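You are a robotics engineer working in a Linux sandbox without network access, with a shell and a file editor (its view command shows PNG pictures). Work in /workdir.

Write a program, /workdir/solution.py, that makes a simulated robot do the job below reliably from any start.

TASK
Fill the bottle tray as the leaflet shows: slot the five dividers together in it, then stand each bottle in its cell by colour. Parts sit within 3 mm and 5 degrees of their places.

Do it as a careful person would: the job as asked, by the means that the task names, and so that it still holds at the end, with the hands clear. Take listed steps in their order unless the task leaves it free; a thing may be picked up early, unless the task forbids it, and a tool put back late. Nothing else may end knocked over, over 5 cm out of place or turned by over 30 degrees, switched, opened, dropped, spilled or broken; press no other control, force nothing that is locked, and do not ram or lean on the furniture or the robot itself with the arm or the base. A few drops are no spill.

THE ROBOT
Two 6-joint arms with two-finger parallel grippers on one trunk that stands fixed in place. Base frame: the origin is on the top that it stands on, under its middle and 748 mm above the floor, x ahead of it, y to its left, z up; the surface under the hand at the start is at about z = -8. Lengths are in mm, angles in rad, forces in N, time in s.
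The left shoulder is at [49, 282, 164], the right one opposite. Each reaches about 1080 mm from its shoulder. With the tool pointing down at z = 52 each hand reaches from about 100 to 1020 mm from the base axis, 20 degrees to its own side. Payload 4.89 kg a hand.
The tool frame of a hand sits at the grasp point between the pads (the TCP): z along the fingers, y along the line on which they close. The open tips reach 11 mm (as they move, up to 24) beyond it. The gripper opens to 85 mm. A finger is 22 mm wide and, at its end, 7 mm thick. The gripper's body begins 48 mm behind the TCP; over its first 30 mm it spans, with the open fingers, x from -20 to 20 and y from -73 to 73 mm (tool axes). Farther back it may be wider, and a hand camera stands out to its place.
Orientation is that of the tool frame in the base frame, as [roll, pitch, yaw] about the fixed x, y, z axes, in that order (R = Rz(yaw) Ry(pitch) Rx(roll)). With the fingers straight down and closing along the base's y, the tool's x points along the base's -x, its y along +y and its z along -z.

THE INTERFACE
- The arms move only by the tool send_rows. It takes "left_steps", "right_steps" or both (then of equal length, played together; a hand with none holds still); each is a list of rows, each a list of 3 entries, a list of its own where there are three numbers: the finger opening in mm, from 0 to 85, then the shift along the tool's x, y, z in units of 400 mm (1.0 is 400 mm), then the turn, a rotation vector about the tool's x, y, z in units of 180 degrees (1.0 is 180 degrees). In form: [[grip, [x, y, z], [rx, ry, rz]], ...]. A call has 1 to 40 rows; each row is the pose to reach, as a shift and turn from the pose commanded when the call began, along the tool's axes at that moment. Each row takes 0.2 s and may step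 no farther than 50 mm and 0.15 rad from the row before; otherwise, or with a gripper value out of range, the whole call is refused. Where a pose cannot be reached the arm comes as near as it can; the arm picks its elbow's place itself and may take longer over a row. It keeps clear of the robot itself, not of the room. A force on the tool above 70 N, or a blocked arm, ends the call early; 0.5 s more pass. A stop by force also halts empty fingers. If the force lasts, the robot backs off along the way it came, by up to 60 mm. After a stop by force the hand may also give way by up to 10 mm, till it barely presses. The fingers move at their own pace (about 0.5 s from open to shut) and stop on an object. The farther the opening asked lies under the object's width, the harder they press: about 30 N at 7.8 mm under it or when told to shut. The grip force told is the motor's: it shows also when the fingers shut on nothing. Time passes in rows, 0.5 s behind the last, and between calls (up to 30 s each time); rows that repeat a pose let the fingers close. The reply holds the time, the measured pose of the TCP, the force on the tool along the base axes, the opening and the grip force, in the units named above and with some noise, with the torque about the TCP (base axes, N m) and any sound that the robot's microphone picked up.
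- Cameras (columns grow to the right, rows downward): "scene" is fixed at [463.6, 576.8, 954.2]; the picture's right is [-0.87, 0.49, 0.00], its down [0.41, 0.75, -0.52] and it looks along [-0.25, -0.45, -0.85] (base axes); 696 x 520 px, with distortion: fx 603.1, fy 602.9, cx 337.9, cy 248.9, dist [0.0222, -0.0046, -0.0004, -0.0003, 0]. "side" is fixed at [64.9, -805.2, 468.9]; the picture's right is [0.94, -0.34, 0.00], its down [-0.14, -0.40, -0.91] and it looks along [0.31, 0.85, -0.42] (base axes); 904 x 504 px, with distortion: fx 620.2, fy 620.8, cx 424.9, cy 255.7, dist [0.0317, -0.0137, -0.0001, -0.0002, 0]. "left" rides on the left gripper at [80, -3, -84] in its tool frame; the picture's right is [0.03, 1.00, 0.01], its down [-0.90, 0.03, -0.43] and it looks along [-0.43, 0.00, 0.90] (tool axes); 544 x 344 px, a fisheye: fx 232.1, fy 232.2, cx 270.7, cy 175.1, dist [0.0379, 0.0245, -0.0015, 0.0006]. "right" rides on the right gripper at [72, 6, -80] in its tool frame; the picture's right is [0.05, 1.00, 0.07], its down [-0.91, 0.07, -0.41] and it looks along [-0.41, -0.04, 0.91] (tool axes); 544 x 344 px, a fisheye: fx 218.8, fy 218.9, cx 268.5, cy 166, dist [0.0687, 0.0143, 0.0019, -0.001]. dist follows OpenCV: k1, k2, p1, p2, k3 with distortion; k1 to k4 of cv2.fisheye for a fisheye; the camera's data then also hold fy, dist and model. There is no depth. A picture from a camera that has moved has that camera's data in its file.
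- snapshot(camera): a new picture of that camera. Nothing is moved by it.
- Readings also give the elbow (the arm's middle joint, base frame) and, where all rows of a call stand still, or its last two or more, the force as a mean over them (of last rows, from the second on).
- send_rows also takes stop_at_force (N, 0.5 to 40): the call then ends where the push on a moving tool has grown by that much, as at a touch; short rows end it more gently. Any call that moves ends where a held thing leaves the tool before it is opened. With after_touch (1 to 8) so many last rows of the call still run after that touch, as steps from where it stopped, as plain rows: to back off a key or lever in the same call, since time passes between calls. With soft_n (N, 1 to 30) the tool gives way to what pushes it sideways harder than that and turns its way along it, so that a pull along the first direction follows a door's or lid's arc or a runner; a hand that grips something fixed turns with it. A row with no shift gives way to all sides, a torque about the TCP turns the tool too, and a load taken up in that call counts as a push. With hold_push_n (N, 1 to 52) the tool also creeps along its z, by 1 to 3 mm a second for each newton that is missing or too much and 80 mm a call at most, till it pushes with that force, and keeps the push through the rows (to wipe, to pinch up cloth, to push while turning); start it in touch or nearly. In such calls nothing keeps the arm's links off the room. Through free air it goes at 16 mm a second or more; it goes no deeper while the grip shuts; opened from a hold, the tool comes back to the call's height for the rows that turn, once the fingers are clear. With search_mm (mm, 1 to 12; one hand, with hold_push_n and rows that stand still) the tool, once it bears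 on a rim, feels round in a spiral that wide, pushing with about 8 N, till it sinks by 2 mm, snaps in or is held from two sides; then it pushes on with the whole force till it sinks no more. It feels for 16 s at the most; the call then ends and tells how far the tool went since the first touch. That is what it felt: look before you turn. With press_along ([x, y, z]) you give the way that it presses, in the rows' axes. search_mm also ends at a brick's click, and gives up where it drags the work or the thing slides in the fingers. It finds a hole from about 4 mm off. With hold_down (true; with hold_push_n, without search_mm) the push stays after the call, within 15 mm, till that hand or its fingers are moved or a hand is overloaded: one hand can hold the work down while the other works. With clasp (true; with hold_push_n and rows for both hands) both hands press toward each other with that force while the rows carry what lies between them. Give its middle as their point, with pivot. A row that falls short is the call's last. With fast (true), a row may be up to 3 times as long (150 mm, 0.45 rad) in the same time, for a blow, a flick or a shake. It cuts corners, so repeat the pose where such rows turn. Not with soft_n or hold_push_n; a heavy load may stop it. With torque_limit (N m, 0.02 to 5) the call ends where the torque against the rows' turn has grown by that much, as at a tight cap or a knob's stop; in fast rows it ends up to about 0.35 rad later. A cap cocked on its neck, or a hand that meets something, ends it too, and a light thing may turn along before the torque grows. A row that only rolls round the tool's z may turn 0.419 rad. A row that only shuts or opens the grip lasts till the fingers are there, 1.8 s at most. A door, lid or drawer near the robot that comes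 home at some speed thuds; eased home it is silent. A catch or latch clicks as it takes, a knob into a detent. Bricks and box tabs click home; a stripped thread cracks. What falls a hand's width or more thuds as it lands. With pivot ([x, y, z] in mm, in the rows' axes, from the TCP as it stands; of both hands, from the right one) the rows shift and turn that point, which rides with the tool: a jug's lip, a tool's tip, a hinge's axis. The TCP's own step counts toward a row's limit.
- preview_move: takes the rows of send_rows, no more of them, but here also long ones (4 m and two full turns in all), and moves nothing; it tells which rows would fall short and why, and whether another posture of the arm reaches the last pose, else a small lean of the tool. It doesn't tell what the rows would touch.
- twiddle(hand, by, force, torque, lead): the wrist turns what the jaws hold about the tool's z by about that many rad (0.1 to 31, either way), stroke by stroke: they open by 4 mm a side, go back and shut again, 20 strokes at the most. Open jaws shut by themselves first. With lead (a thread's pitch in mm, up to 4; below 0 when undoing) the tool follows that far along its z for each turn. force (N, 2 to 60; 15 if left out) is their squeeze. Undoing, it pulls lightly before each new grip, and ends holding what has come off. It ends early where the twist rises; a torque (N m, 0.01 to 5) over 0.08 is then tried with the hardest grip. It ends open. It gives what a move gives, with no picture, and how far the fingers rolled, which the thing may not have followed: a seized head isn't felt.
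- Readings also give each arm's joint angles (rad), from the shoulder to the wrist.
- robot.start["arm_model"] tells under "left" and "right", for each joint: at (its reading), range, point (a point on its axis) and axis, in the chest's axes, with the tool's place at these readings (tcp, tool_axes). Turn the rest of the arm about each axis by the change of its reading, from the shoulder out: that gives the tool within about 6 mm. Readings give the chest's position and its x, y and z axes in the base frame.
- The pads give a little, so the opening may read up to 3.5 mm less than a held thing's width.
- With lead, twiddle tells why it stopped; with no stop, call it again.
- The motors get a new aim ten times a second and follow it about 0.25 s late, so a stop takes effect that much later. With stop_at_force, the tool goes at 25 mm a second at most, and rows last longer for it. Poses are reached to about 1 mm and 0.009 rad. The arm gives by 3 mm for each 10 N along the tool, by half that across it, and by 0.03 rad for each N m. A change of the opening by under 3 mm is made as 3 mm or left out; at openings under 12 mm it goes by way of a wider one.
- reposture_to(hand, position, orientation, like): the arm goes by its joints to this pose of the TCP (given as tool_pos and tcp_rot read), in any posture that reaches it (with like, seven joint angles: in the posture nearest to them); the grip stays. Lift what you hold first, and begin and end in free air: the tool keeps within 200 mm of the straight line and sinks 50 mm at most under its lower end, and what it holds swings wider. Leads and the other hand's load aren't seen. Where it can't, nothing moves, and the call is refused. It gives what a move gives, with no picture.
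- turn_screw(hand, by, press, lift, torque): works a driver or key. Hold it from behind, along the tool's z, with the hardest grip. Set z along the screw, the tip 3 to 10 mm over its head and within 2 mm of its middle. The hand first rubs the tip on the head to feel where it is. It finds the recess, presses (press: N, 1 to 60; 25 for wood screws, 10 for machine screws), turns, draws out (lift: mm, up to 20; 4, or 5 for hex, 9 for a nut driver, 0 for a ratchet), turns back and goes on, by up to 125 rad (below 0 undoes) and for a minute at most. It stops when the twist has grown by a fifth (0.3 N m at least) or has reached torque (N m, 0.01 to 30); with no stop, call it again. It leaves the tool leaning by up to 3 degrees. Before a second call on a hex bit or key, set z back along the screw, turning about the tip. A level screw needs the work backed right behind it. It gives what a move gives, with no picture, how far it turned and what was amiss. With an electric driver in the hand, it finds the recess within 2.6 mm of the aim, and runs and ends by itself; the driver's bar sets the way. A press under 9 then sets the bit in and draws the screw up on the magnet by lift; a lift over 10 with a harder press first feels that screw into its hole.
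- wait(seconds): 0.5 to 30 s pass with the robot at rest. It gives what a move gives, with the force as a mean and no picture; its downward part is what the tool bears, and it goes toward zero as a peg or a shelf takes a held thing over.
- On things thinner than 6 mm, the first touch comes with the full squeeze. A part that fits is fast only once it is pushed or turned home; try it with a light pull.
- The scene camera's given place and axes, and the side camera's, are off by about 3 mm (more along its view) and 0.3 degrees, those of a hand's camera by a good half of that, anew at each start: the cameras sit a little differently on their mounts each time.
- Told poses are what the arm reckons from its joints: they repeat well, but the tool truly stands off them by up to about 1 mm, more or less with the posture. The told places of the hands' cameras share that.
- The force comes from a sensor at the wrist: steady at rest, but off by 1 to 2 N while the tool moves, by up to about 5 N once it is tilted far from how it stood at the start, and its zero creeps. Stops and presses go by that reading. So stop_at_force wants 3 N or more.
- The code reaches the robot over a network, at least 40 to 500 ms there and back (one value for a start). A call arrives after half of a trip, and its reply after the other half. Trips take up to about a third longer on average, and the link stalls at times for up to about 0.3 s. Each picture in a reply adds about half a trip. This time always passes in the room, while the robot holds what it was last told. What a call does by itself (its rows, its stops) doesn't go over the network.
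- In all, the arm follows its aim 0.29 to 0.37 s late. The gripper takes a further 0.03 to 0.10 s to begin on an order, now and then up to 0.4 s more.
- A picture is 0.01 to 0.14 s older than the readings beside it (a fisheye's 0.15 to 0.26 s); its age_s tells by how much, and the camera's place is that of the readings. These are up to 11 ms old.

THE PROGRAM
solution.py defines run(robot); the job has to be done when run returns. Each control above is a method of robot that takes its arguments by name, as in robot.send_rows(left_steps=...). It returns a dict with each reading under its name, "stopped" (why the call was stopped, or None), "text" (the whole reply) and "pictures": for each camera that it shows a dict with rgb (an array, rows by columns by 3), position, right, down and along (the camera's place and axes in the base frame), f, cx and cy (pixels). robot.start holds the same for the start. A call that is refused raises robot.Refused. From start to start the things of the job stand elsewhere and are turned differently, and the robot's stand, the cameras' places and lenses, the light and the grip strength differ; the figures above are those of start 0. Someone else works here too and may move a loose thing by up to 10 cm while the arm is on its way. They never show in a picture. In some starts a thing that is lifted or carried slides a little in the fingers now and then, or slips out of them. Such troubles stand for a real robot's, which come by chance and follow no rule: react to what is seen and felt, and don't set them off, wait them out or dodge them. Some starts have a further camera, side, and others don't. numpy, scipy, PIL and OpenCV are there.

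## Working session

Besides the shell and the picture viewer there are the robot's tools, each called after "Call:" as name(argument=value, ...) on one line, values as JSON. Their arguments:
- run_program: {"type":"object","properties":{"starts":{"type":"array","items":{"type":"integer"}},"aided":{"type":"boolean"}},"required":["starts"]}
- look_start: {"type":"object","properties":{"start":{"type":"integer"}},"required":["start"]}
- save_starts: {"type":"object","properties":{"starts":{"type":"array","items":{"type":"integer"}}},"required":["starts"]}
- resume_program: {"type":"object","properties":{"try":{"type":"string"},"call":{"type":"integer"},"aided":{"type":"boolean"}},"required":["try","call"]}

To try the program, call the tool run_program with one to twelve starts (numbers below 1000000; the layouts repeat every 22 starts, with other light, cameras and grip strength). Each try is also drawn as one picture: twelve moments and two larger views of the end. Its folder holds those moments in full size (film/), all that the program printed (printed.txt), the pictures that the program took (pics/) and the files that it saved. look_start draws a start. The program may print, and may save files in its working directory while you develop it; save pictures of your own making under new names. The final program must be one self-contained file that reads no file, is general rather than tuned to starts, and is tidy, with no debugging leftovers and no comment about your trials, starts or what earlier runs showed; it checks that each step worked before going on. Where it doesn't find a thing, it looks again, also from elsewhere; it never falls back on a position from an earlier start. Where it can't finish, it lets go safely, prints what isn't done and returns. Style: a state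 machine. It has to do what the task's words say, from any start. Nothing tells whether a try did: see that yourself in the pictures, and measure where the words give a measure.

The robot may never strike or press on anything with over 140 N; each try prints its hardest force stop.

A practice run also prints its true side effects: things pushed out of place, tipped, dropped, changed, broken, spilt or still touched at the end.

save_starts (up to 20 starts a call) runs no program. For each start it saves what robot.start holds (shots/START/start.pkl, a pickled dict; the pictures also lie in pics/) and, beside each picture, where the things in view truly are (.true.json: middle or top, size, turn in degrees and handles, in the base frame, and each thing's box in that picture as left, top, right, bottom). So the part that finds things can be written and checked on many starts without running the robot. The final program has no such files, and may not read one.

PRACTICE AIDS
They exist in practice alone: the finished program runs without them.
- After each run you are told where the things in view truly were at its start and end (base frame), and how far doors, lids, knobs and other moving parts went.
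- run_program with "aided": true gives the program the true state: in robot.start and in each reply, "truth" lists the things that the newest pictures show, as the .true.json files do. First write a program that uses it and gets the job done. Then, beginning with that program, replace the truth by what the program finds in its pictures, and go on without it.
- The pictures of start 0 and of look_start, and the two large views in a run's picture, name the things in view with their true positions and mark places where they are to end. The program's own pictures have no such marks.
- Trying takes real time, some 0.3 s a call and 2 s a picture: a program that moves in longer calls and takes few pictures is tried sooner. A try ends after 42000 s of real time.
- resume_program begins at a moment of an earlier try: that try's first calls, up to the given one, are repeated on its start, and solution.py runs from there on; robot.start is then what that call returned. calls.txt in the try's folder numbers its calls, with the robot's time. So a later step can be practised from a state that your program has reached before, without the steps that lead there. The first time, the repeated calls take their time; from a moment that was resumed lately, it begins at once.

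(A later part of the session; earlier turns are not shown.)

Call:
run_program(starts=[484,485,486,487,488,491,492,493,494,495,496,515])

```text
start 484: the program ran to its end; ended at 938 s after 668 calls; force stops 0; side effects: none; picture: runs/044_start484/film.png
truly, at the start (base frame, mm): bottle tray middle [342.0, 88.0, 15.0], turned -79.0 degrees; long divider middle [262.0, 390.0, 27.0], turned 32.0 degrees; short divider middle [228.0, 454.0, 35.0], turned -147.0 degrees; short divider middle [247.0, 423.0, 35.0], turned -147.0 degrees; short divider middle [287.0, 363.0, 35.0], turned -147.0 degrees; short divider middle [306.0, 333.0, 35.0], turned -147.0 degrees; floor polish bottle middle [186.0, -134.0, 44.0], turned -2.0 degrees; floor polish bottle middle [322.0, -357.0, 44.0], turned -33.0 degrees; lemon oil bottle middle [231.0, -98.0, 44.0], turned 43.0 degrees; lemon oil bottle middle [339.0, -94.0, 44.0], turned -134.0 degrees; pine wash bottle middle [116.0, 30.0, 44.0], turned -14.0 degrees; pine wash bottle middle [189.0, -355.0, 44.0], turned -32.0 degrees; rinse aid bottle middle [366.0, -156.0, 44.0], turned 24.0 degrees; rinse aid bottle middle [515.0, -182.0, 44.0], turned 11.0 degrees; silver dip bottle middle [392.0, -227.0, 44.0], turned 101.0 degrees; silver dip bottle middle [476.0, -32.0, 44.0], turned 4.0 degrees
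truly, at the end (base frame, mm): bottle tray middle [342.0, 87.0, 15.0], turned -79.0 degrees; long divider middle [341.0, 87.0, 23.0], turned 101.0 degrees; short divider middle [328.0, 158.0, 31.0], turned 11.0 degrees; short divider middle [337.0, 111.0, 31.0], turned -168.0 degrees; short divider middle [346.0, 64.0, 31.0], turned -169.0 degrees; short divider middle [355.0, 17.0, 31.0], turned -169.0 degrees; floor polish bottle middle [300.0, 177.0, 48.0], turned 9.0 degrees; floor polish bottle middle [348.0, 186.0, 48.0], turned 46.0 degrees; lemon oil bottle middle [356.0, 140.0, 48.0], turned 54.0 degrees; lemon oil bottle middle [309.0, 131.0, 48.0], turned -100.0 degrees; pine wash bottle middle [318.0, 83.0, 48.0], turned 20.0 degrees; pine wash bottle middle [364.0, 91.0, 48.0], turned 0.0 degrees; rinse aid bottle middle [373.0, 45.0, 48.0], turned 57.0 degrees; rinse aid bottle middle [326.0, 36.0, 48.0], turned 45.0 degrees; silver dip bottle middle [383.0, -2.0, 48.0], turned 135.0 degrees; silver dip bottle middle [337.0, -11.0, 48.0], turned 15.0 degrees
lift: stopped in row 7 (left hand): the held thing left the tool; the commanded pose is now the measured one
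carry: stopped in row 4 (right hand): the held thing left the tool; the commanded pose is now the measured one
The tray is filled.

start 485: the program ran to its end; ended at 988 s after 649 calls; force stops 0; side effects: none; picture: runs/044_start485/film.png
truly, at the start (base frame, mm): bottle tray middle [231.0, 122.0, 14.0], turned -46.0 degrees; long divider middle [300.0, 412.0, 26.0], turned -26.0 degrees; short divider middle [331.0, 477.0, 34.0], turned 154.0 degrees; short divider middle [316.0, 445.0, 34.0], turned 154.0 degrees; short divider middle [285.0, 380.0, 34.0], turned 154.0 degrees; short divider middle [269.0, 347.0, 34.0], turned 154.0 degrees; floor polish bottle middle [485.0, -180.0, 43.0], turned -178.0 degrees; floor polish bottle middle [375.0, -194.0, 43.0], turned -72.0 degrees; lemon oil bottle middle [256.0, -180.0, 43.0], turned -18.0 degrees; lemon oil bottle middle [458.0, -52.0, 43.0], turned -12.0 degrees; pine wash bottle middle [314.0, -289.0, 43.0], turned 25.0 degrees; pine wash bottle middle [177.0, -281.0, 43.0], turned -8.0 degrees; rinse aid bottle middle [303.0, -33.0, 43.0], turned -40.0 degrees; rinse aid bottle middle [429.0, -129.0, 43.0], turned -28.0 degrees; silver dip bottle middle [451.0, -279.0, 43.0], turned 25.0 degrees; silver dip bottle middle [222.0, -133.0, 43.0], turned 131.0 degrees
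truly, at the end (base frame, mm): bottle tray middle [232.0, 120.0, 14.0], turned -47.0 degrees; long divider middle [232.0, 120.0, 22.0], turned -46.0 degrees; short divider middle [282.0, 68.0, 30.0], turned 44.0 degrees; short divider middle [249.0, 102.0, 30.0], turned 43.0 degrees; short divider middle [216.0, 137.0, 30.0], turned 44.0 degrees; short divider middle [183.0, 172.0, 30.0], turned 44.0 degrees; floor polish bottle middle [148.0, 174.0, 47.0], turned -126.0 degrees; floor polish bottle middle [184.0, 207.0, 47.0], turned -6.0 degrees; lemon oil bottle middle [216.0, 171.0, 47.0], turned 6.0 degrees; lemon oil bottle middle [181.0, 139.0, 47.0], turned 31.0 degrees; pine wash bottle middle [215.0, 104.0, 47.0], turned 91.0 degrees; pine wash bottle middle [250.0, 136.0, 47.0], turned 35.0 degrees; rinse aid bottle middle [283.0, 101.0, 47.0], turned -19.0 degrees; rinse aid bottle middle [249.0, 70.0, 47.0], turned 14.0 degrees; silver dip bottle middle [281.0, 34.0, 47.0], turned 72.0 degrees; silver dip bottle middle [315.0, 69.0, 47.0], turned 152.0 degrees
lift: stopped in row 4 (right hand): the held thing left the tool; the commanded pose is now the measured one
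lift: stopped in row 4 (right hand): the held thing left the tool; the commanded pose is now the measured one
The tray is filled.

start 486: the program ran to its end; ended at 888 s after 594 calls; force stops 0; side effects: none; picture: runs/044_start486/film.png
truly, at the start (base frame, mm): bottle tray middle [290.0, 118.0, 15.0], turned 21.0 degrees; long divider middle [431.0, 359.0, 27.0], turned -31.0 degrees; short divider middle [486.0, 410.0, 35.0], turned 149.0 degrees; short divider middle [468.0, 379.0, 35.0], turned -31.0 degrees; short divider middle [431.0, 317.0, 35.0], turned 149.0 degrees; short divider middle [413.0, 286.0, 35.0], turned 150.0 degrees; floor polish bottle middle [477.0, -196.0, 44.0], turned -38.0 degrees; floor polish bottle middle [147.0, -305.0, 44.0], turned -131.0 degrees; lemon oil bottle middle [291.0, -44.0, 44.0], turned -113.0 degrees; lemon oil bottle middle [483.0, 25.0, 44.0], turned 97.0 degrees; pine wash bottle middle [202.0, -281.0, 44.0], turned 74.0 degrees; pine wash bottle middle [147.0, -138.0, 44.0], turned -16.0 degrees; rinse aid bottle middle [235.0, -174.0, 44.0], turned -62.0 degrees; rinse aid bottle middle [492.0, -95.0, 44.0], turned 10.0 degrees; silver dip bottle middle [342.0, -222.0, 44.0], turned 97.0 degrees; silver dip bottle middle [418.0, -270.0, 44.0], turned 25.0 degrees
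truly, at the end (base frame, mm): bottle tray middle [291.0, 117.0, 15.0], turned 22.0 degrees; long divider middle [291.0, 116.0, 23.0], turned 22.0 degrees; short divider middle [224.0, 90.0, 31.0], turned 112.0 degrees; short divider middle [268.0, 108.0, 31.0], turned -68.0 degrees; short divider middle [313.0, 125.0, 31.0], turned 112.0 degrees; short divider middle [357.0, 143.0, 31.0], turned 112.0 degrees; floor polish bottle middle [371.0, 176.0, 48.0], turned 6.0 degrees; floor polish bottle middle [388.0, 130.0, 48.0], turned -131.0 degrees; lemon oil bottle middle [344.0, 112.0, 48.0], turned -115.0 degrees; lemon oil bottle middle [327.0, 156.0, 48.0], turned 100.0 degrees; pine wash bottle middle [299.0, 93.0, 48.0], turned 121.0 degrees; pine wash bottle middle [282.0, 139.0, 48.0], turned 6.0 degrees; rinse aid bottle middle [255.0, 77.0, 48.0], turned -38.0 degrees; rinse aid bottle middle [238.0, 122.0, 48.0], turned 55.0 degrees; silver dip bottle middle [210.0, 58.0, 48.0], turned 142.0 degrees; silver dip bottle middle [192.0, 104.0, 48.0], turned 95.0 degrees
lift: stopped in row 4 (left hand): the held thing left the tool; the commanded pose is now the measured one
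The tray is filled.

start 487: the program ran to its end; ended at 756 s after 574 calls; force stops 0; side effects: none; picture: runs/044_start487/film.png
truly, at the start (base frame, mm): bottle tray middle [261.0, 9.0, 16.0], turned -153.0 degrees; long divider middle [254.0, 258.0, 28.0], turned 44.0 degrees; short divider middle [204.0, 310.0, 36.0], turned -136.0 degrees; short divider middle [229.0, 284.0, 36.0], turned -136.0 degrees; short divider middle [279.0, 232.0, 36.0], turned -136.0 degrees; short divider middle [304.0, 206.0, 36.0], turned -136.0 degrees; floor polish bottle middle [439.0, 5.0, 45.0], turned -16.0 degrees; floor polish bottle middle [171.0, -171.0, 45.0], turned 98.0 degrees; lemon oil bottle middle [412.0, -396.0, 45.0], turned 169.0 degrees; lemon oil bottle middle [360.0, -281.0, 45.0], turned -12.0 degrees; pine wash bottle middle [163.0, -252.0, 45.0], turned 162.0 degrees; pine wash bottle middle [249.0, -139.0, 45.0], turned -19.0 degrees; rinse aid bottle middle [438.0, -106.0, 45.0], turned 46.0 degrees; rinse aid bottle middle [303.0, -274.0, 45.0], turned 6.0 degrees; silver dip bottle middle [352.0, -89.0, 45.0], turned 18.0 degrees; silver dip bottle middle [508.0, -184.0, 45.0], turned 163.0 degrees
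truly, at the end (base frame, mm): bottle tray middle [261.0, 9.0, 16.0], turned -153.0 degrees; long divider middle [261.0, 9.0, 24.0], turned 27.0 degrees; short divider middle [325.0, 41.0, 32.0], turned -63.0 degrees; short divider middle [282.0, 20.0, 32.0], turned -63.0 degrees; short divider middle [239.0, -2.0, 32.0], turned 117.0 degrees; short divider middle [197.0, -24.0, 32.0], turned 117.0 degrees; floor polish bottle middle [335.0, 74.0, 49.0], turned -11.0 degrees; floor polish bottle middle [356.0, 31.0, 49.0], turned 103.0 degrees; lemon oil bottle middle [293.0, 53.0, 49.0], turned -120.0 degrees; lemon oil bottle middle [313.0, 10.0, 49.0], turned 38.0 degrees; pine wash bottle middle [272.0, -14.0, 49.0], turned 165.0 degrees; pine wash bottle middle [251.0, 31.0, 49.0], turned 8.0 degrees; rinse aid bottle middle [207.0, 9.0, 49.0], turned 73.0 degrees; rinse aid bottle middle [228.0, -33.0, 49.0], turned 56.0 degrees; silver dip bottle middle [187.0, -55.0, 49.0], turned 44.0 degrees; silver dip bottle middle [165.0, -12.0, 49.0], turned -148.0 degrees
The tray is filled.

start 488: the program ran to its end; ended at 1451 s after 745 calls; force stops 0; side effects: none; picture: runs/044_start488/film.png
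truly, at the start (base frame, mm): bottle tray middle [280.0, 155.0, 20.0], turned 154.0 degrees; long divider middle [313.0, 385.0, 32.0], turned -22.0 degrees; short divider middle [340.0, 451.0, 40.0], turned 158.0 degrees; short divider middle [327.0, 418.0, 40.0], turned 158.0 degrees; short divider middle [300.0, 351.0, 40.0], turned 158.0 degrees; short divider middle [286.0, 318.0, 40.0], turned -21.0 degrees; floor polish bottle middle [368.0, -230.0, 49.0], turned -10.0 degrees; floor polish bottle middle [216.0, 28.0, 49.0], turned 61.0 degrees; lemon oil bottle middle [193.0, -46.0, 49.0], turned -103.0 degrees; lemon oil bottle middle [443.0, 29.0, 49.0], turned -154.0 degrees; pine wash bottle middle [421.0, -72.0, 49.0], turned 1.0 degrees; rinse aid bottle middle [171.0, -291.0, 49.0], turned -66.0 degrees; rinse aid bottle middle [189.0, -149.0, 49.0], turned -11.0 degrees; silver dip bottle middle [321.0, -30.0, 49.0], turned 9.0 degrees; silver dip bottle middle [368.0, -155.0, 49.0], turned 134.0 degrees; leaflet middle [595.0, 150.0, 130.0], turned -95.0 degrees
truly, at the end (base frame, mm): bottle tray middle [281.0, 155.0, 20.0], turned 154.0 degrees; long divider middle [281.0, 155.0, 28.0], turned -26.0 degrees; short divider middle [346.0, 123.0, 36.0], turned 64.0 degrees; short divider middle [302.0, 144.0, 36.0], turned 64.0 degrees; short divider middle [259.0, 165.0, 36.0], turned 64.0 degrees; short divider middle [216.0, 187.0, 36.0], turned -116.0 degrees; floor polish bottle middle [205.0, 219.0, 53.0], turned 55.0 degrees; floor polish bottle middle [185.0, 174.0, 53.0], turned 79.0 degrees; lemon oil bottle middle [249.0, 197.0, 53.0], turned -107.0 degrees; lemon oil bottle middle [228.0, 154.0, 53.0], turned -157.0 degrees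; pine wash bottle middle [271.0, 134.0, 53.0], turned 20.0 degrees; pine wash bottle middle [291.0, 176.0, 53.0], turned 129.0 degrees; rinse aid bottle middle [336.0, 154.0, 53.0], turned -24.0 degrees; rinse aid bottle middle [314.0, 112.0, 53.0], turned 8.0 degrees; silver dip bottle middle [356.0, 91.0, 53.0], turned 5.0 degrees; silver dip bottle middle [377.0, 135.0, 53.0], turned -158.0 degrees
lift: stopped in row 7 (left hand): the held thing left the tool; the commanded pose is now the measured one
carry: stopped in row 4 (right hand): the held thing left the tool; the commanded pose is now the measured one
approach: stopped in row 21 (right hand): the arm was blocked (hand on something outside); the commanded pose is now the measured one
approach: stopped in row 21 (right hand): the arm was blocked (hand on something outside); the commanded pose is now the measured one
The tray is filled.

start 491: the program ran to its end; ended at 933 s after 626 calls; force stops 0; side effects: none; picture: runs/044_start491/film.png
truly, at the start (base frame, mm): bottle tray middle [280.0, -126.0, 19.0], turned 12.0 degrees; long divider middle [374.0, 190.0, 31.0], turned 10.0 degrees; short divider middle [361.0, 261.0, 39.0], turned -170.0 degrees; short divider middle [367.0, 226.0, 39.0], turned -170.0 degrees; short divider middle [380.0, 155.0, 39.0], turned -170.0 degrees; short divider middle [386.0, 119.0, 39.0], turned -170.0 degrees; floor polish bottle middle [475.0, -253.0, 48.0], turned -62.0 degrees; floor polish bottle middle [278.0, -470.0, 48.0], turned 23.0 degrees; lemon oil bottle middle [550.0, -385.0, 48.0], turned 145.0 degrees; lemon oil bottle middle [326.0, -222.0, 48.0], turned 113.0 degrees; pine wash bottle middle [452.0, -163.0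, 48.0], turned 24.0 degrees; pine wash bottle middle [281.0, -373.0, 48.0], turned 32.0 degrees; rinse aid bottle middle [162.0, -310.0, 48.0], turned 122.0 degrees; rinse aid bottle middle [276.0, -539.0, 48.0], turned -27.0 degrees; silver dip bottle middle [400.0, -279.0, 48.0], turned 89.0 degrees; silver dip bottle middle [127.0, -191.0, 48.0], turned 16.0 degrees
truly, at the end (base frame, mm): bottle tray middle [282.0, -128.0, 19.0], turned 12.0 degrees; long divider middle [282.0, -128.0, 27.0], turned 12.0 degrees; short divider middle [352.0, -112.0, 35.0], turned 102.0 degrees; short divider middle [305.0, -123.0, 35.0], turned 102.0 degrees; short divider middle [258.0, -133.0, 35.0], turned 103.0 degrees; short divider middle [211.0, -143.0, 35.0], turned 103.0 degrees; floor polish bottle middle [371.0, -85.0, 52.0], turned -27.0 degrees; floor polish bottle middle [381.0, -132.0, 52.0], turned 103.0 degrees; lemon oil bottle middle [324.0, -94.0, 52.0], turned -158.0 degrees; lemon oil bottle middle [335.0, -142.0, 52.0], turned -134.0 degrees; pine wash bottle middle [277.0, -106.0, 52.0], turned 59.0 degrees; pine wash bottle middle [286.0, -151.0, 52.0], turned 89.0 degrees; rinse aid bottle middle [241.0, -162.0, 52.0], turned 135.0 degrees; rinse aid bottle middle [230.0, -115.0, 52.0], turned 74.0 degrees; silver dip bottle middle [185.0, -125.0, 52.0], turned 148.0 degrees; silver dip bottle middle [193.0, -172.0, 52.0], turned 6.0 degrees
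carry: stopped in row 5 (right hand): the held thing left the tool; the commanded pose is now the measured one
The tray is filled.

start 492: the program ran to its end; ended at 803 s after 538 calls; force stops 0; side effects: none; picture: runs/044_start492/film.png
truly, at the start (base frame, mm): bottle tray middle [226.0, 80.0, 23.0], turned 176.0 degrees; long divider middle [329.0, 308.0, 35.0], turned -18.0 degrees; short divider middle [351.0, 377.0, 43.0], turned 162.0 degrees; short divider middle [340.0, 342.0, 43.0], turned 162.0 degrees; short divider middle [318.0, 274.0, 43.0], turned 162.0 degrees; short divider middle [307.0, 240.0, 43.0], turned 162.0 degrees; floor polish bottle middle [283.0, -282.0, 52.0], turned -1.0 degrees; floor polish bottle middle [241.0, -36.0, 52.0], turned -71.0 degrees; lemon oil bottle middle [390.0, -177.0, 52.0], turned -22.0 degrees; lemon oil bottle middle [488.0, -174.0, 52.0], turned 1.0 degrees; pine wash bottle middle [303.0, -107.0, 52.0], turned -84.0 degrees; pine wash bottle middle [158.0, -313.0, 52.0], turned -92.0 degrees; rinse aid bottle middle [424.0, 14.0, 52.0], turned 29.0 degrees; rinse aid bottle middle [416.0, -61.0, 52.0], turned 45.0 degrees; silver dip bottle middle [121.0, -67.0, 52.0], turned 22.0 degrees; silver dip bottle middle [178.0, -177.0, 52.0], turned -5.0 degrees
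truly, at the end (base frame, mm): bottle tray middle [228.0, 79.0, 23.0], turned 176.0 degrees; long divider middle [228.0, 78.0, 31.0], turned -4.0 degrees; short divider middle [204.0, 80.0, 39.0], turned 85.0 degrees; short divider middle [156.0, 84.0, 39.0], turned 85.0 degrees; short divider middle [252.0, 77.0, 39.0], turned 86.0 degrees; short divider middle [300.0, 73.0, 39.0], turned 86.0 degrees; floor polish bottle middle [134.0, 110.0, 56.0], turned 62.0 degrees; floor polish bottle middle [131.0, 63.0, 56.0], turned -53.0 degrees; lemon oil bottle middle [182.0, 107.0, 56.0], turned 19.0 degrees; lemon oil bottle middle [179.0, 60.0, 56.0], turned 42.0 degrees; pine wash bottle middle [227.0, 54.0, 56.0], turned -66.0 degrees; pine wash bottle middle [229.0, 104.0, 56.0], turned -73.0 degrees; rinse aid bottle middle [274.0, 51.0, 56.0], turned 25.0 degrees; rinse aid bottle middle [277.0, 100.0, 56.0], turned 63.0 degrees; silver dip bottle middle [323.0, 48.0, 56.0], turned 18.0 degrees; silver dip bottle middle [326.0, 97.0, 56.0], turned 13.0 degrees
The tray is filled.

start 493: the program ran to its end; ended at 773 s after 591 calls; force stops 0; side effects: none; picture: runs/044_start493/film.png
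truly, at the start (base frame, mm): bottle tray middle [298.0, 1070.0, 18.0], turned 45.0 degrees; long divider middle [320.0, 1359.0, 30.0], turned 1.0 degrees; short divider middle [318.0, 1431.0, 38.0], turned -179.0 degrees; short divider middle [319.0, 1395.0, 38.0], turned 2.0 degrees; short divider middle [320.0, 1323.0, 38.0], turned -179.0 degrees; short divider middle [321.0, 1287.0, 38.0], turned -179.0 degrees; floor polish bottle middle [185.0, 850.0, 47.0], turned -162.0 degrees; floor polish bottle middle [123.0, 945.0, 47.0], turned -175.0 degrees; lemon oil bottle middle [304.0, 930.0, 47.0], turned 5.0 degrees; lemon oil bottle middle [271.0, 762.0, 47.0], turned 6.0 degrees; pine wash bottle middle [380.0, 839.0, 47.0], turned -82.0 degrees; pine wash bottle middle [68.0, 846.0, 47.0], turned -4.0 degrees; rinse aid bottle middle [160.0, 676.0, 47.0], turned 162.0 degrees; rinse aid bottle middle [217.0, 923.0, 47.0], turned 45.0 degrees; silver dip bottle middle [433.0, 888.0, 47.0], turned 12.0 degrees; silver dip bottle middle [252.0, 684.0, 47.0], turned -178.0 degrees
truly, at the end (base frame, mm): bottle tray middle [294.0, 1073.0, 18.0], turned 45.0 degrees; long divider middle [294.0, 1074.0, 26.0], turned 44.0 degrees; short divider middle [243.0, 1023.0, 34.0], turned 135.0 degrees; short divider middle [277.0, 1057.0, 34.0], turned -45.0 degrees; short divider middle [311.0, 1090.0, 34.0], turned 135.0 degrees; short divider middle [346.0, 1124.0, 34.0], turned 135.0 degrees; floor polish bottle middle [380.0, 1124.0, 51.0], turned 175.0 degrees; floor polish bottle middle [346.0, 1157.0, 51.0], turned 163.0 degrees; lemon oil bottle middle [311.0, 1124.0, 51.0], turned 4.0 degrees; lemon oil bottle middle [345.0, 1092.0, 51.0], turned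 6.0 degrees; pine wash bottle middle [278.0, 1090.0, 51.0], turned -59.0 degrees; pine wash bottle middle [312.0, 1055.0, 51.0], turned -27.0 degrees; rinse aid bottle middle [276.0, 1022.0, 51.0], turned 139.0 degrees; rinse aid bottle middle [243.0, 1058.0, 51.0], turned 45.0 degrees; silver dip bottle middle [208.0, 1023.0, 51.0], turned 34.0 degrees; silver dip bottle middle [242.0, 989.0, 51.0], turned -178.0 degrees
The tray is filled.

start 494: the program ran to its end; ended at 1004 s after 542 calls; force stops 0; side effects: none; picture: runs/044_start494/film.png
truly, at the start (base frame, mm): bottle tray middle [266.0, 131.0, 21.0], turned -95.0 degrees; long divider middle [294.0, 427.0, 33.0], turned -24.0 degrees; short divider middle [322.0, 493.0, 41.0], turned 156.0 degrees; short divider middle [308.0, 460.0, 41.0], turned 156.0 degrees; short divider middle [279.0, 394.0, 41.0], turned 156.0 degrees; short divider middle [265.0, 361.0, 41.0], turned 156.0 degrees; floor polish bottle middle [329.0, -211.0, 50.0], turned -177.0 degrees; floor polish bottle middle [253.0, -45.0, 50.0], turned -162.0 degrees; lemon oil bottle middle [406.0, -215.0, 50.0], turned 120.0 degrees; lemon oil bottle middle [134.0, -157.0, 50.0], turned -79.0 degrees; pine wash bottle middle [228.0, -106.0, 50.0], turned -163.0 degrees; pine wash bottle middle [133.0, -12.0, 50.0], turned -10.0 degrees; rinse aid bottle middle [557.0, -27.0, 50.0], turned 134.0 degrees; rinse aid bottle middle [370.0, 74.0, 50.0], turned -148.0 degrees; silver dip bottle middle [384.0, -152.0, 50.0], turned 14.0 degrees; silver dip bottle middle [389.0, -291.0, 50.0], turned -109.0 degrees
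truly, at the end (base frame, mm): bottle tray middle [267.0, 130.0, 21.0], turned -95.0 degrees; long divider middle [267.0, 130.0, 29.0], turned -95.0 degrees; short divider middle [261.0, 58.0, 37.0], turned -4.0 degrees; short divider middle [265.0, 106.0, 37.0], turned 176.0 degrees; short divider middle [269.0, 154.0, 37.0], turned -4.0 degrees; short divider middle [273.0, 202.0, 37.0], turned -4.0 degrees; floor polish bottle middle [299.0, 225.0, 54.0], turned -136.0 degrees; floor polish bottle middle [252.0, 228.0, 54.0], turned -144.0 degrees; lemon oil bottle middle [247.0, 179.0, 54.0], turned 162.0 degrees; lemon oil bottle middle [296.0, 176.0, 54.0], turned -61.0 degrees; pine wash bottle middle [291.0, 129.0, 54.0], turned -145.0 degrees; pine wash bottle middle [243.0, 133.0, 54.0], turned -15.0 degrees; rinse aid bottle middle [239.0, 85.0, 54.0], turned 152.0 degrees; rinse aid bottle middle [287.0, 80.0, 54.0], turned -152.0 degrees; silver dip bottle middle [236.0, 37.0, 54.0], turned 32.0 degrees; silver dip bottle middle [284.0, 33.0, 54.0], turned -68.0 degrees
The tray is filled.

start 495: the program ran to its end; ended at 808 s after 618 calls; force stops 0; side effects: none; picture: runs/044_start495/film.png
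truly, at the start (base frame, mm): bottle tray middle [256.0, 18.0, 18.0], turned 8.0 degrees; long divider middle [225.0, 244.0, 30.0], turned 43.0 degrees; short divider middle [177.0, 297.0, 38.0], turned -137.0 degrees; short divider middle [201.0, 271.0, 38.0], turned -137.0 degrees; short divider middle [250.0, 218.0, 38.0], turned -137.0 degrees; short divider middle [274.0, 191.0, 38.0], turned -137.0 degrees; floor polish bottle middle [399.0, -324.0, 47.0], turned -41.0 degrees; floor polish bottle middle [489.0, 15.0, 47.0], turned 143.0 degrees; lemon oil bottle middle [269.0, -280.0, 47.0], turned -53.0 degrees; lemon oil bottle middle [209.0, -286.0, 47.0], turned 16.0 degrees; pine wash bottle middle [604.0, -119.0, 47.0], turned -16.0 degrees; pine wash bottle middle [504.0, -146.0, 47.0], turned -7.0 degrees; rinse aid bottle middle [414.0, -201.0, 47.0], turned 5.0 degrees; rinse aid bottle middle [432.0, -113.0, 47.0], turned 45.0 degrees; silver dip bottle middle [374.0, -128.0, 47.0], turned -4.0 degrees; silver dip bottle middle [255.0, -149.0, 47.0], turned 9.0 degrees
truly, at the end (base frame, mm): bottle tray middle [328.0, 23.0, 18.0], turned 8.0 degrees; long divider middle [329.0, 23.0, 26.0], turned 8.0 degrees; short divider middle [400.0, 33.0, 34.0], turned -82.0 degrees; short divider middle [352.0, 26.0, 34.0], turned -82.0 degrees; short divider middle [305.0, 19.0, 34.0], turned 98.0 degrees; short divider middle [257.0, 13.0, 34.0], turned 98.0 degrees; floor polish bottle middle [426.0, 14.0, 51.0], turned -11.0 degrees; floor polish bottle middle [420.0, 61.0, 51.0], turned 151.0 degrees; lemon oil bottle middle [373.0, 54.0, 51.0], turned -23.0 degrees; lemon oil bottle middle [380.0, 6.0, 51.0], turned 69.0 degrees; pine wash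 bottle middle [324.0, 47.0, 51.0], turned 14.0 degrees; pine wash bottle middle [332.0, 0.0, 51.0], turned 23.0 degrees; rinse aid bottle middle [284.0, -7.0, 51.0], turned 36.0 degrees; rinse aid bottle middle [277.0, 39.0, 51.0], turned 76.0 degrees; silver dip bottle middle [231.0, 34.0, 51.0], turned 26.0 degrees; silver dip bottle middle [238.0, -14.0, 51.0], turned 39.0 degrees
calibrate: the pictures do not agree on where the tray is
The tray is filled.

start 496: the program ran to its end; ended at 934 s after 685 calls; force stops 0; side effects: none; picture: runs/044_start496/film.png
truly, at the start (base frame, mm): bottle tray middle [256.0, 85.0, 22.0], turned -93.0 degrees; long divider middle [301.0, 351.0, 34.0], turned -15.0 degrees; short divider middle [319.0, 421.0, 42.0], turned 166.0 degrees; short divider middle [310.0, 386.0, 42.0], turned 165.0 degrees; short divider middle [292.0, 316.0, 42.0], turned 165.0 degrees; short divider middle [283.0, 281.0, 42.0], turned 165.0 degrees; floor polish bottle middle [462.0, -236.0, 51.0], turned -38.0 degrees; floor polish bottle middle [404.0, -198.0, 51.0], turned 13.0 degrees; lemon oil bottle middle [490.0, -101.0, 51.0], turned -148.0 degrees; lemon oil bottle middle [127.0, -136.0, 51.0], turned -174.0 degrees; pine wash bottle middle [404.0, -132.0, 51.0], turned -94.0 degrees; pine wash bottle middle [446.0, -28.0, 51.0], turned 116.0 degrees; rinse aid bottle middle [276.0, -288.0, 51.0], turned -102.0 degrees; rinse aid bottle middle [253.0, -108.0, 51.0], turned -110.0 degrees; silver dip bottle middle [122.0, -51.0, 51.0], turned 67.0 degrees; silver dip bottle middle [325.0, -209.0, 51.0], turned 7.0 degrees
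truly, at the end (base frame, mm): bottle tray middle [257.0, 84.0, 22.0], turned -93.0 degrees; long divider middle [257.0, 83.0, 30.0], turned -93.0 degrees; short divider middle [256.0, 60.0, 38.0], turned 178.0 degrees; short divider middle [260.0, 155.0, 38.0], turned -3.0 degrees; short divider middle [258.0, 107.0, 38.0], turned -3.0 degrees; short divider middle [253.0, 12.0, 38.0], turned -3.0 degrees; floor polish bottle middle [236.0, 179.0, 55.0], turned 4.0 degrees; floor polish bottle middle [285.0, 180.0, 55.0], turned 56.0 degrees; lemon oil bottle middle [235.0, 134.0, 55.0], turned -105.0 degrees; lemon oil bottle middle [283.0, 131.0, 55.0], turned -175.0 degrees; pine wash bottle middle [280.0, 82.0, 55.0], turned -75.0 degrees; pine wash bottle middle [231.0, 86.0, 55.0], turned 136.0 degrees; rinse aid bottle middle [277.0, 35.0, 55.0], turned -60.0 degrees; rinse aid bottle middle [230.0, 38.0, 55.0], turned -90.0 degrees; silver dip bottle middle [228.0, -11.0, 55.0], turned 62.0 degrees; silver dip bottle middle [275.0, -13.0, 55.0], turned 27.0 degrees
lift: stopped in row 8 (left hand): the held thing left the tool; the commanded pose is now the measured one
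lift: stopped in row 7 (left hand): the held thing left the tool; the commanded pose is now the measured one
carry: stopped in row 4 (right hand): the held thing left the tool; the commanded pose is now the measured one
The tray is filled.

start 515: the program ran to its end; ended at 1021 s after 694 calls; force stops 0; side effects: none; picture: runs/044_start515/film.png
truly, at the start (base frame, mm): bottle tray middle [298.0, 1070.0, 18.0], turned 45.0 degrees; long divider middle [320.0, 1359.0, 30.0], turned 1.0 degrees; short divider middle [318.0, 1431.0, 38.0], turned -179.0 degrees; short divider middle [319.0, 1395.0, 38.0], turned 2.0 degrees; short divider middle [320.0, 1323.0, 38.0], turned -179.0 degrees; short divider middle [321.0, 1287.0, 38.0], turned -179.0 degrees; floor polish bottle middle [185.0, 850.0, 47.0], turned -162.0 degrees; floor polish bottle middle [123.0, 945.0, 47.0], turned -175.0 degrees; lemon oil bottle middle [304.0, 930.0, 47.0], turned 5.0 degrees; lemon oil bottle middle [271.0, 762.0, 47.0], turned 6.0 degrees; pine wash bottle middle [380.0, 839.0, 47.0], turned -82.0 degrees; pine wash bottle middle [68.0, 846.0, 47.0], turned -4.0 degrees; rinse aid bottle middle [160.0, 676.0, 47.0], turned 162.0 degrees; rinse aid bottle middle [217.0, 923.0, 47.0], turned 45.0 degrees; silver dip bottle middle [433.0, 888.0, 47.0], turned 12.0 degrees; silver dip bottle middle [252.0, 684.0, 47.0], turned -178.0 degrees
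truly, at the end (base frame, mm): bottle tray middle [297.0, 1129.0, 18.0], turned 46.0 degrees; long divider middle [298.0, 1129.0, 26.0], turned 46.0 degrees; short divider middle [248.0, 1077.0, 34.0], turned 136.0 degrees; short divider middle [281.0, 1112.0, 34.0], turned -44.0 degrees; short divider middle [315.0, 1146.0, 34.0], turned 136.0 degrees; short divider middle [348.0, 1181.0, 34.0], turned 136.0 degrees; floor polish bottle middle [382.0, 1182.0, 51.0], turned 177.0 degrees; floor polish bottle middle [348.0, 1215.0, 51.0], turned 164.0 degrees; lemon oil bottle middle [312.0, 1180.0, 51.0], turned 6.0 degrees; lemon oil bottle middle [347.0, 1147.0, 51.0], turned 10.0 degrees; pine wash bottle middle [281.0, 1146.0, 51.0], turned -58.0 degrees; pine wash bottle middle [315.0, 1111.0, 51.0], turned -30.0 degrees; rinse aid bottle middle [282.0, 1080.0, 51.0], turned 140.0 degrees; rinse aid bottle middle [247.0, 1111.0, 51.0], turned 46.0 degrees; silver dip bottle middle [213.0, 1078.0, 51.0], turned 34.0 degrees; silver dip bottle middle [248.0, 1044.0, 51.0], turned -176.0 degrees
feel: the tray's floor was not felt where it was seen
lift: stopped in row 4 (left hand): the held thing left the tool; the commanded pose is now the measured one
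carry: stopped in row 5 (left hand): the held thing left the tool; the commanded pose is now the measured one
The tray is filled.
```

```bash
cd /workdir; md5sum solution.py; ls runs | tail -14; ls runs/044_start488 runs/044_start488/film; cat runs/044_start488/printed.txt; ls runs/044_start488/pics | wc -l
```

```text
ed07f235a4cfd65cf66fa67358bf9dc3  solution.py
043_start471
043_start75
044_start484
044_start485
044_start486
044_start487
044_start488
044_start491
044_start492
044_start493
044_start494
044_start495
044_start496
044_start515
runs/044_start488:
calls.txt
film
film.png
pics
printed.txt
solution.py

runs/044_start488/film:
00_0s.png
01_44s.png
02_92s.png
03_148s.png
04_241s.png
05_373s.png
06_524s.png
07_720s.png
08_864s.png
09_1016s.png
10_1192s.png
11_1451s.png
lift: stopped in row 7 (left hand): the held thing left the tool; the commanded pose is now the measured one
carry: stopped in row 4 (right hand): the held thing left the tool; the commanded pose is now the measured one
approach: stopped in row 21 (right hand): the arm was blocked (hand on something outside); the commanded pose is now the measured one
approach: stopped in row 21 (right hand): the arm was blocked (hand on something outside); the commanded pose is now the measured one
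The tray is filled.
334
```

```bash
cd /workdir; grep -n -i "block" runs/044_start488/calls.txt | cut -c1-400; wc -l runs/044_start488/calls.txt; head -5 runs/044_start488/calls.txt | cut -c1-300
```

```text
745 runs/044_start488/calls.txt
1 1.3 s send_rows
2 2.6 s send_rows
3 3.1 s preview_move
4 4.8 s send_rows
5 5.4 s preview_move
```

View /workdir/runs/044_start488/film.png

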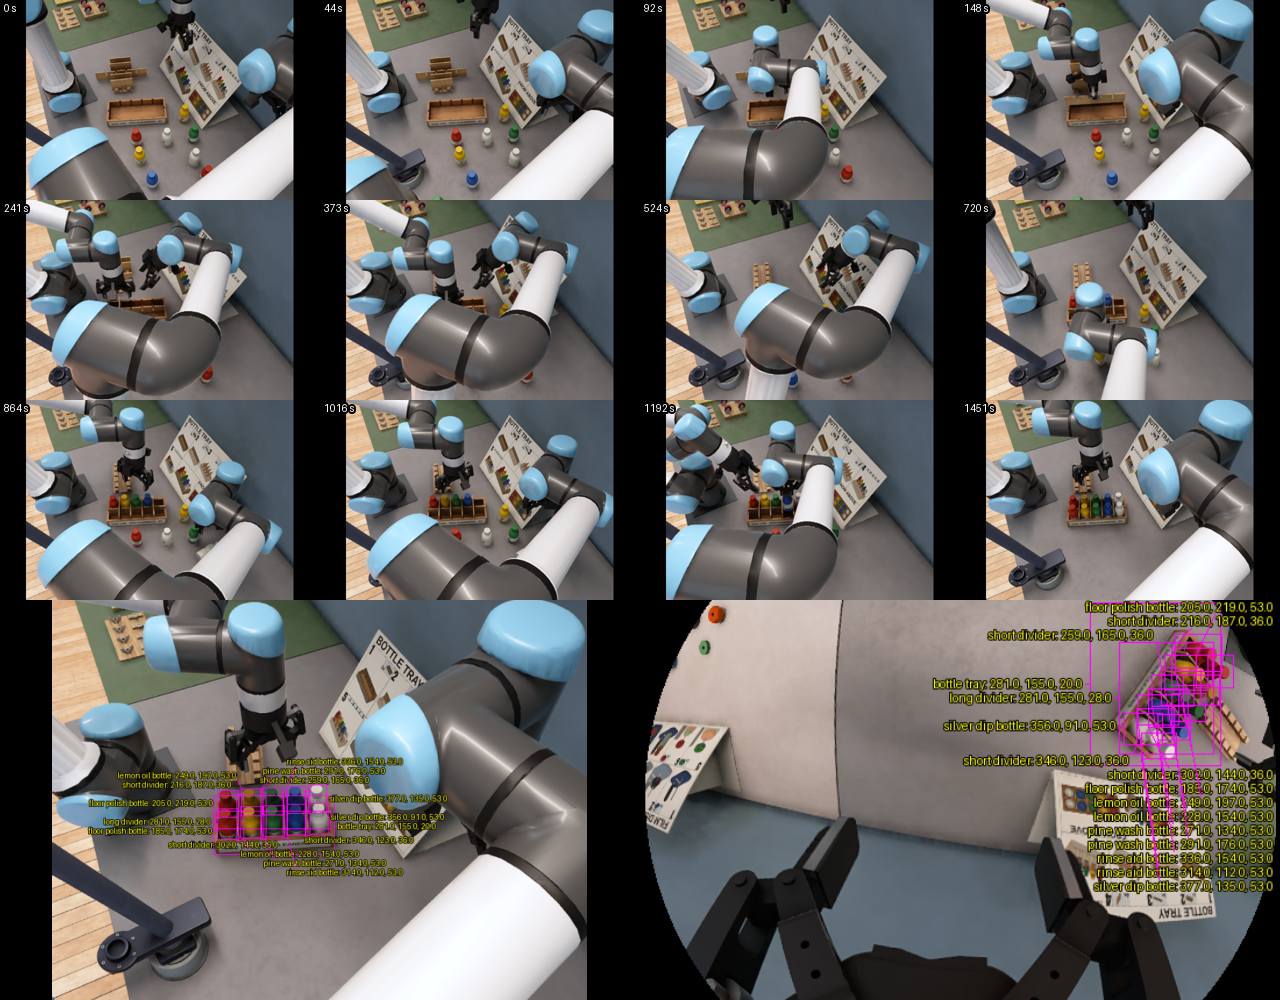

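```bash
cd /workdir; ls runs/044_start488/pics | grep png | tr '\n' ' '; echo; awk '{print $1":"$2":"substr($4,1,4)}' runs/044_start488/calls.txt | sed -n 380,745p | tr '\n' ' '
```

```text
000_left.png 000_right.png 000_scene.png 000_side.png 011_left.png 015_left.png 018_left.png 022_left.png 026_right.png 030_right.png 033_right.png 037_right.png 038_scene.png 039_side.png 043_left.png 056_right.png 060_right.png 064_right.png 071_left.png 075_left.png 079_left.png 083_left.png 098_left.png 099_right.png 102_left.png 103_right.png 113_left.png 117_left.png 134_left.png 135_right.png 138_left.png 139_right.png 154_left.png 159_left.png 173_left.png 177_left.png 180_left.png 183_left.png 184_scene.png 185_side.png 189_left.png 193_left.png 196_left.png 199_left.png 214_left.png 215_right.png 217_left.png 218_right.png 232_left.png 238_left.png 252_left.png 253_right.png 255_left.png 256_right.png 270_left.png 273_left.png 289_left.png 290_right.png 292_left.png 293_right.png 307_left.png 313_right.png 329_right.png 330_left.png 332_right.png 333_left.png 343_right.png 348_right.png 364_right.png 365_left.png 367_right.png 368_left.png 377_right.png 383_right.png 397_right.png 398_left.png 400_right.png 401_left.png 410_right.png 415_right.png 429_right.png 430_left.png 432_right.png 433_left.png 443_right.png 446_right.png 462_left.png 466_left.png 471_left.png 476_left.png 477_scene.png 478_side.png 483_right.png 486_right.png 489_right.png 492_right.png 495_right.png 499_left.png 502_left.png 505_left.png 514_left.png 517_left.png 523_left.png 526_left.png 527_scene.png 528_side.png 533_right.png 536_right.png 539_right.png 542_right.png 545_right.png 548_left.png 552_left.png 555_left.png 562_right.png 565_right.png 568_right.png 571_right.png 572_scene.png 573_side.png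 576_right.png 579_right.png 582_right.png 585_right.png 588_right.png 591_left.png 594_left.png 598_left.png 602_right.png 618_right.png 619_left.png 621_right.png 622_left.png 632_right.png 635_right.png 650_right.png 651_left.png 653_right.png 654_left.png 664_right.png 669_left.png 682_left.png 683_right.png 685_left.png 686_right.png 696_left.png 699_right.png 712_right.png 713_left.png 715_right.png 716_left.png 725_right.png 730_right.png 746_right.png 747_left.png 749_right.png 750_left.png 759_right.png 764_left.png 778_left.png 779_right.png 781_left.png 782_right.png 791_left.png 794_left.png 797_left.png 802_left.png 
380:741.6:send 381:742.1:snap 382:742.9:snap 383:746.5:send 384:747.0:snap 385:747.8:snap 386:749.4:send 387:750.7:send 388:752.1:send 389:759.0:send 390:760.5:send 391:762.0:send 392:763.3:send 393:765.0:send 394:765.5:snap 395:766.4:prev 396:769.7:send 397:770.2:snap 398:772.6:send 399:773.9:send 400:775.2:send 401:776.5:send 402:779.2:send 403:780.9:send 404:782.9:send 405:783.4:prev 406:785.1:send 407:786.8:send 408:788.7:send 409:789.3:prev 410:791.8:send 411:792.3:prev 412:796.0:send 413:796.5:snap 414:797.3:prev 415:801.4:send 416:801.9:snap 417:802.8:prev 418:804.9:send 419:805.4:prev 420:809.5:send 421:810.0:snap 422:810.8:prev 423:812.7:send 424:813.2:prev 425:817.4:send 426:817.9:snap 427:818.6:snap 428:819.4:snap 429:824.4:prev 430:828.7:send 431:829.2:prev 432:834.7:send 433:835.2:snap 434:836.0:prev 435:839.3:send 436:839.8:snap 437:840.6:prev 438:844.7:send 439:845.2:snap 440:845.9:prev 441:849.2:send 442:849.7:snap 443:850.5:prev 444:853.8:send 445:854.3:snap 446:858.4:prev 447:863.9:send 448:864.4:snap 449:865.1:prev 450:870.1:send 451:870.5:snap 452:871.3:prev 453:876.3:send 454:876.8:snap 455:879.2:prev 456:885.1:send 457:886.8:send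 458:888.1:send 459:888.8:prev 460:892.3:send 461:892.8:prev 462:901.5:send 463:902.0:snap 464:902.8:prev 465:906.9:send 466:907.4:snap 467:908.2:prev 468:910.1:send 469:910.6:prev 470:914.8:send 471:915.2:snap 472:916.0:prev 473:920.1:send 474:920.6:snap 475:921.4:snap 476:922.2:snap 477:927.0:prev 478:931.4:send 479:931.9:prev 480:937.4:send 481:937.9:snap 482:938.7:prev 483:942.0:send 484:942.5:snap 485:943.2:prev 486:947.4:send 487:947.9:snap 488:948.6:prev 489:952.0:send 490:952.4:snap 491:953.2:prev 492:956.5:send 493:957.0:snap 494:960.9:prev 495:966.4:send 496:966.9:snap 497:967.7:prev 498:972.6:send 499:973.1:snap 500:973.9:prev 501:978.8:send 502:979.3:snap 503:982.0:prev 504:987.8:send 505:989.5:send 506:990.8:send 507:991.4:prev 508:998.5:send 509:999.0:snap 510:999.8:prev 511:1003.9:send 512:1004.4:snap 513:1005.2:prev 514:1009.3:send 515:1009.8:snap 516:1010.6:prev 517:1014.7:send 518:1015.2:snap 519:1015.9:snap 520:1016.7:snap 521:1021.3:prev 522:1030.0:send 523:1030.5:snap 524:1031.3:prev 525:1034.6:send 526:1035.1:snap 527:1035.9:prev 528:1040.0:send 529:1040.5:snap 530:1041.3:prev 531:1044.6:send 532:1045.1:snap 533:1045.9:prev 534:1049.2:send 535:1049.7:snap 536:1053.5:prev 537:1061.4:send 538:1061.9:snap 539:1062.7:prev 540:1067.6:send 541:1068.1:snap 542:1068.9:prev 543:1073.8:send 544:1074.3:snap 545:1076.0:prev 546:1085.1:send 547:1087.4:send 548:1087.9:snap 549:1089.9:send 550:1091.2:send 551:1092.6:send 552:1093.9:send 553:1096.6:send 554:1098.7:send 555:1101.4:send 556:1102.1:prev 557:1106.2:send 558:1106.8:prev 559:1115.9:send 560:1119.4:send 561:1119.9:prev 562:1120.4:prev 563:1123.7:send 564:1124.2:snap 565:1125.0:snap 566:1128.6:send 567:1129.1:snap 568:1129.9:snap 569:1131.5:send 570:1132.8:send 571:1134.1:send 572:1141.0:send 573:1142.5:send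 574:1144.0:send 575:1145.3:send 576:1147.0:send 577:1147.5:snap 578:1148.4:prev 579:1155.7:send 580:1156.2:snap 581:1158.2:send 582:1159.5:send 583:1160.8:send 584:1162.1:send 585:1164.8:send 586:1167.0:send 587:1168.9:send 588:1169.5:prev 589:1172.8:send 590:1173.3:prev 591:1176.6:send 592:1177.1:prev 593:1177.8:prev 594:1181.5:send 595:1182.0:snap 596:1182.8:snap 597:1186.4:send 598:1186.9:snap 599:1187.7:snap 600:1189.3:send 601:1190.6:send 602:1191.9:send 603:1198.7:send 604:1200.2:send 605:1201.8:send 606:1203.1:send 607:1204.8:send 608:1205.3:snap 609:1206.2:prev 610:1209.9:send 611:1210.4:prev 612:1214.5:send 613:1215.0:snap 614:1217.2:send 615:1218.5:send 616:1219.8:send 617:1221.2:send 618:1223.9:send 619:1226.0:send 620:1227.9:send 621:1228.4:prev 622:1231.2:send 623:1231.6:prev 624:1232.2:prev 625:1236.7:send 626:1237.2:snap 627:1238.0:snap 628:1241.6:send 629:1242.1:snap 630:1242.8:snap 631:1244.5:send 632:1245.8:send 633:1247.1:send 634:1253.9:send 635:1255.4:send 636:1256.9:send 637:1258.2:send 638:1259.9:send 639:1260.4:snap 640:1261.3:prev 641:1265.2:send 642:1265.7:snap 643:1267.7:send 644:1269.0:send 645:1270.3:send 646:1271.7:send 647:1274.4:send 648:1276.5:send 649:1278.4:send 650:1278.9:prev 651:1281.6:send 652:1282.1:prev 653:1282.7:prev 654:1286.0:send 655:1286.5:snap 656:1287.2:snap 657:1290.9:send 658:1291.4:snap 659:1292.1:snap 660:1293.8:send 661:1295.1:send 662:1296.4:send 663:1303.2:send 664:1304.7:send 665:1306.2:send 666:1307.5:send 667:1309.2:send 668:1309.7:snap 669:1310.7:prev 670:1314.2:send 671:1314.7:prev 672:1317.2:send 673:1317.7:snap 674:1319.7:send 675:1321.0:send 676:1322.3:send 677:1323.6:send 678:1326.3:send 679:1328.5:send 680:1330.4:send 681:1331.0:prev 682:1333.5:send 683:1334.0:prev 684:1337.3:send 685:1337.8:prev 686:1338.4:prev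 687:1343.7:send 688:1344.2:snap 689:1344.9:snap 690:1350.5:send 691:1351.0:snap 692:1351.7:snap 693:1353.4:send 694:1354.7:send 695:1356.0:send 696:1362.8:send 697:1364.3:send 698:1365.9:send 699:1367.2:send 700:1368.9:send 701:1369.4:snap 702:1370.3:prev 703:1374.0:send 704:1374.5:prev 705:1378.1:send 706:1378.5:snap 707:1380.7:send 708:1382.0:send 709:1383.4:send 710:1384.7:send 711:1387.4:send 712:1389.5:send 713:1391.4:send 714:1392.0:prev 715:1395.1:send 716:1395.6:prev 717:1396.1:prev 718:1400.6:send 719:1401.1:snap 720:1401.9:snap 721:1405.5:send 722:1406.0:snap 723:1406.8:snap 724:1408.4:send 725:1409.7:send 726:1411.0:send 727:1418.0:send 728:1419.5:send 729:1421.0:send 730:1422.3:send 731:1424.0:send 732:1424.5:snap 733:1425.3:prev 734:1429.0:send 735:1429.5:snap 736:1430.3:prev 737:1435.2:send 738:1435.8:snap 739:1436.6:prev 740:1441.1:send 741:1441.7:prev 742:1446.6:send 743:1447.0:snap 744:1449.1:send 745:1450.4:send 
```

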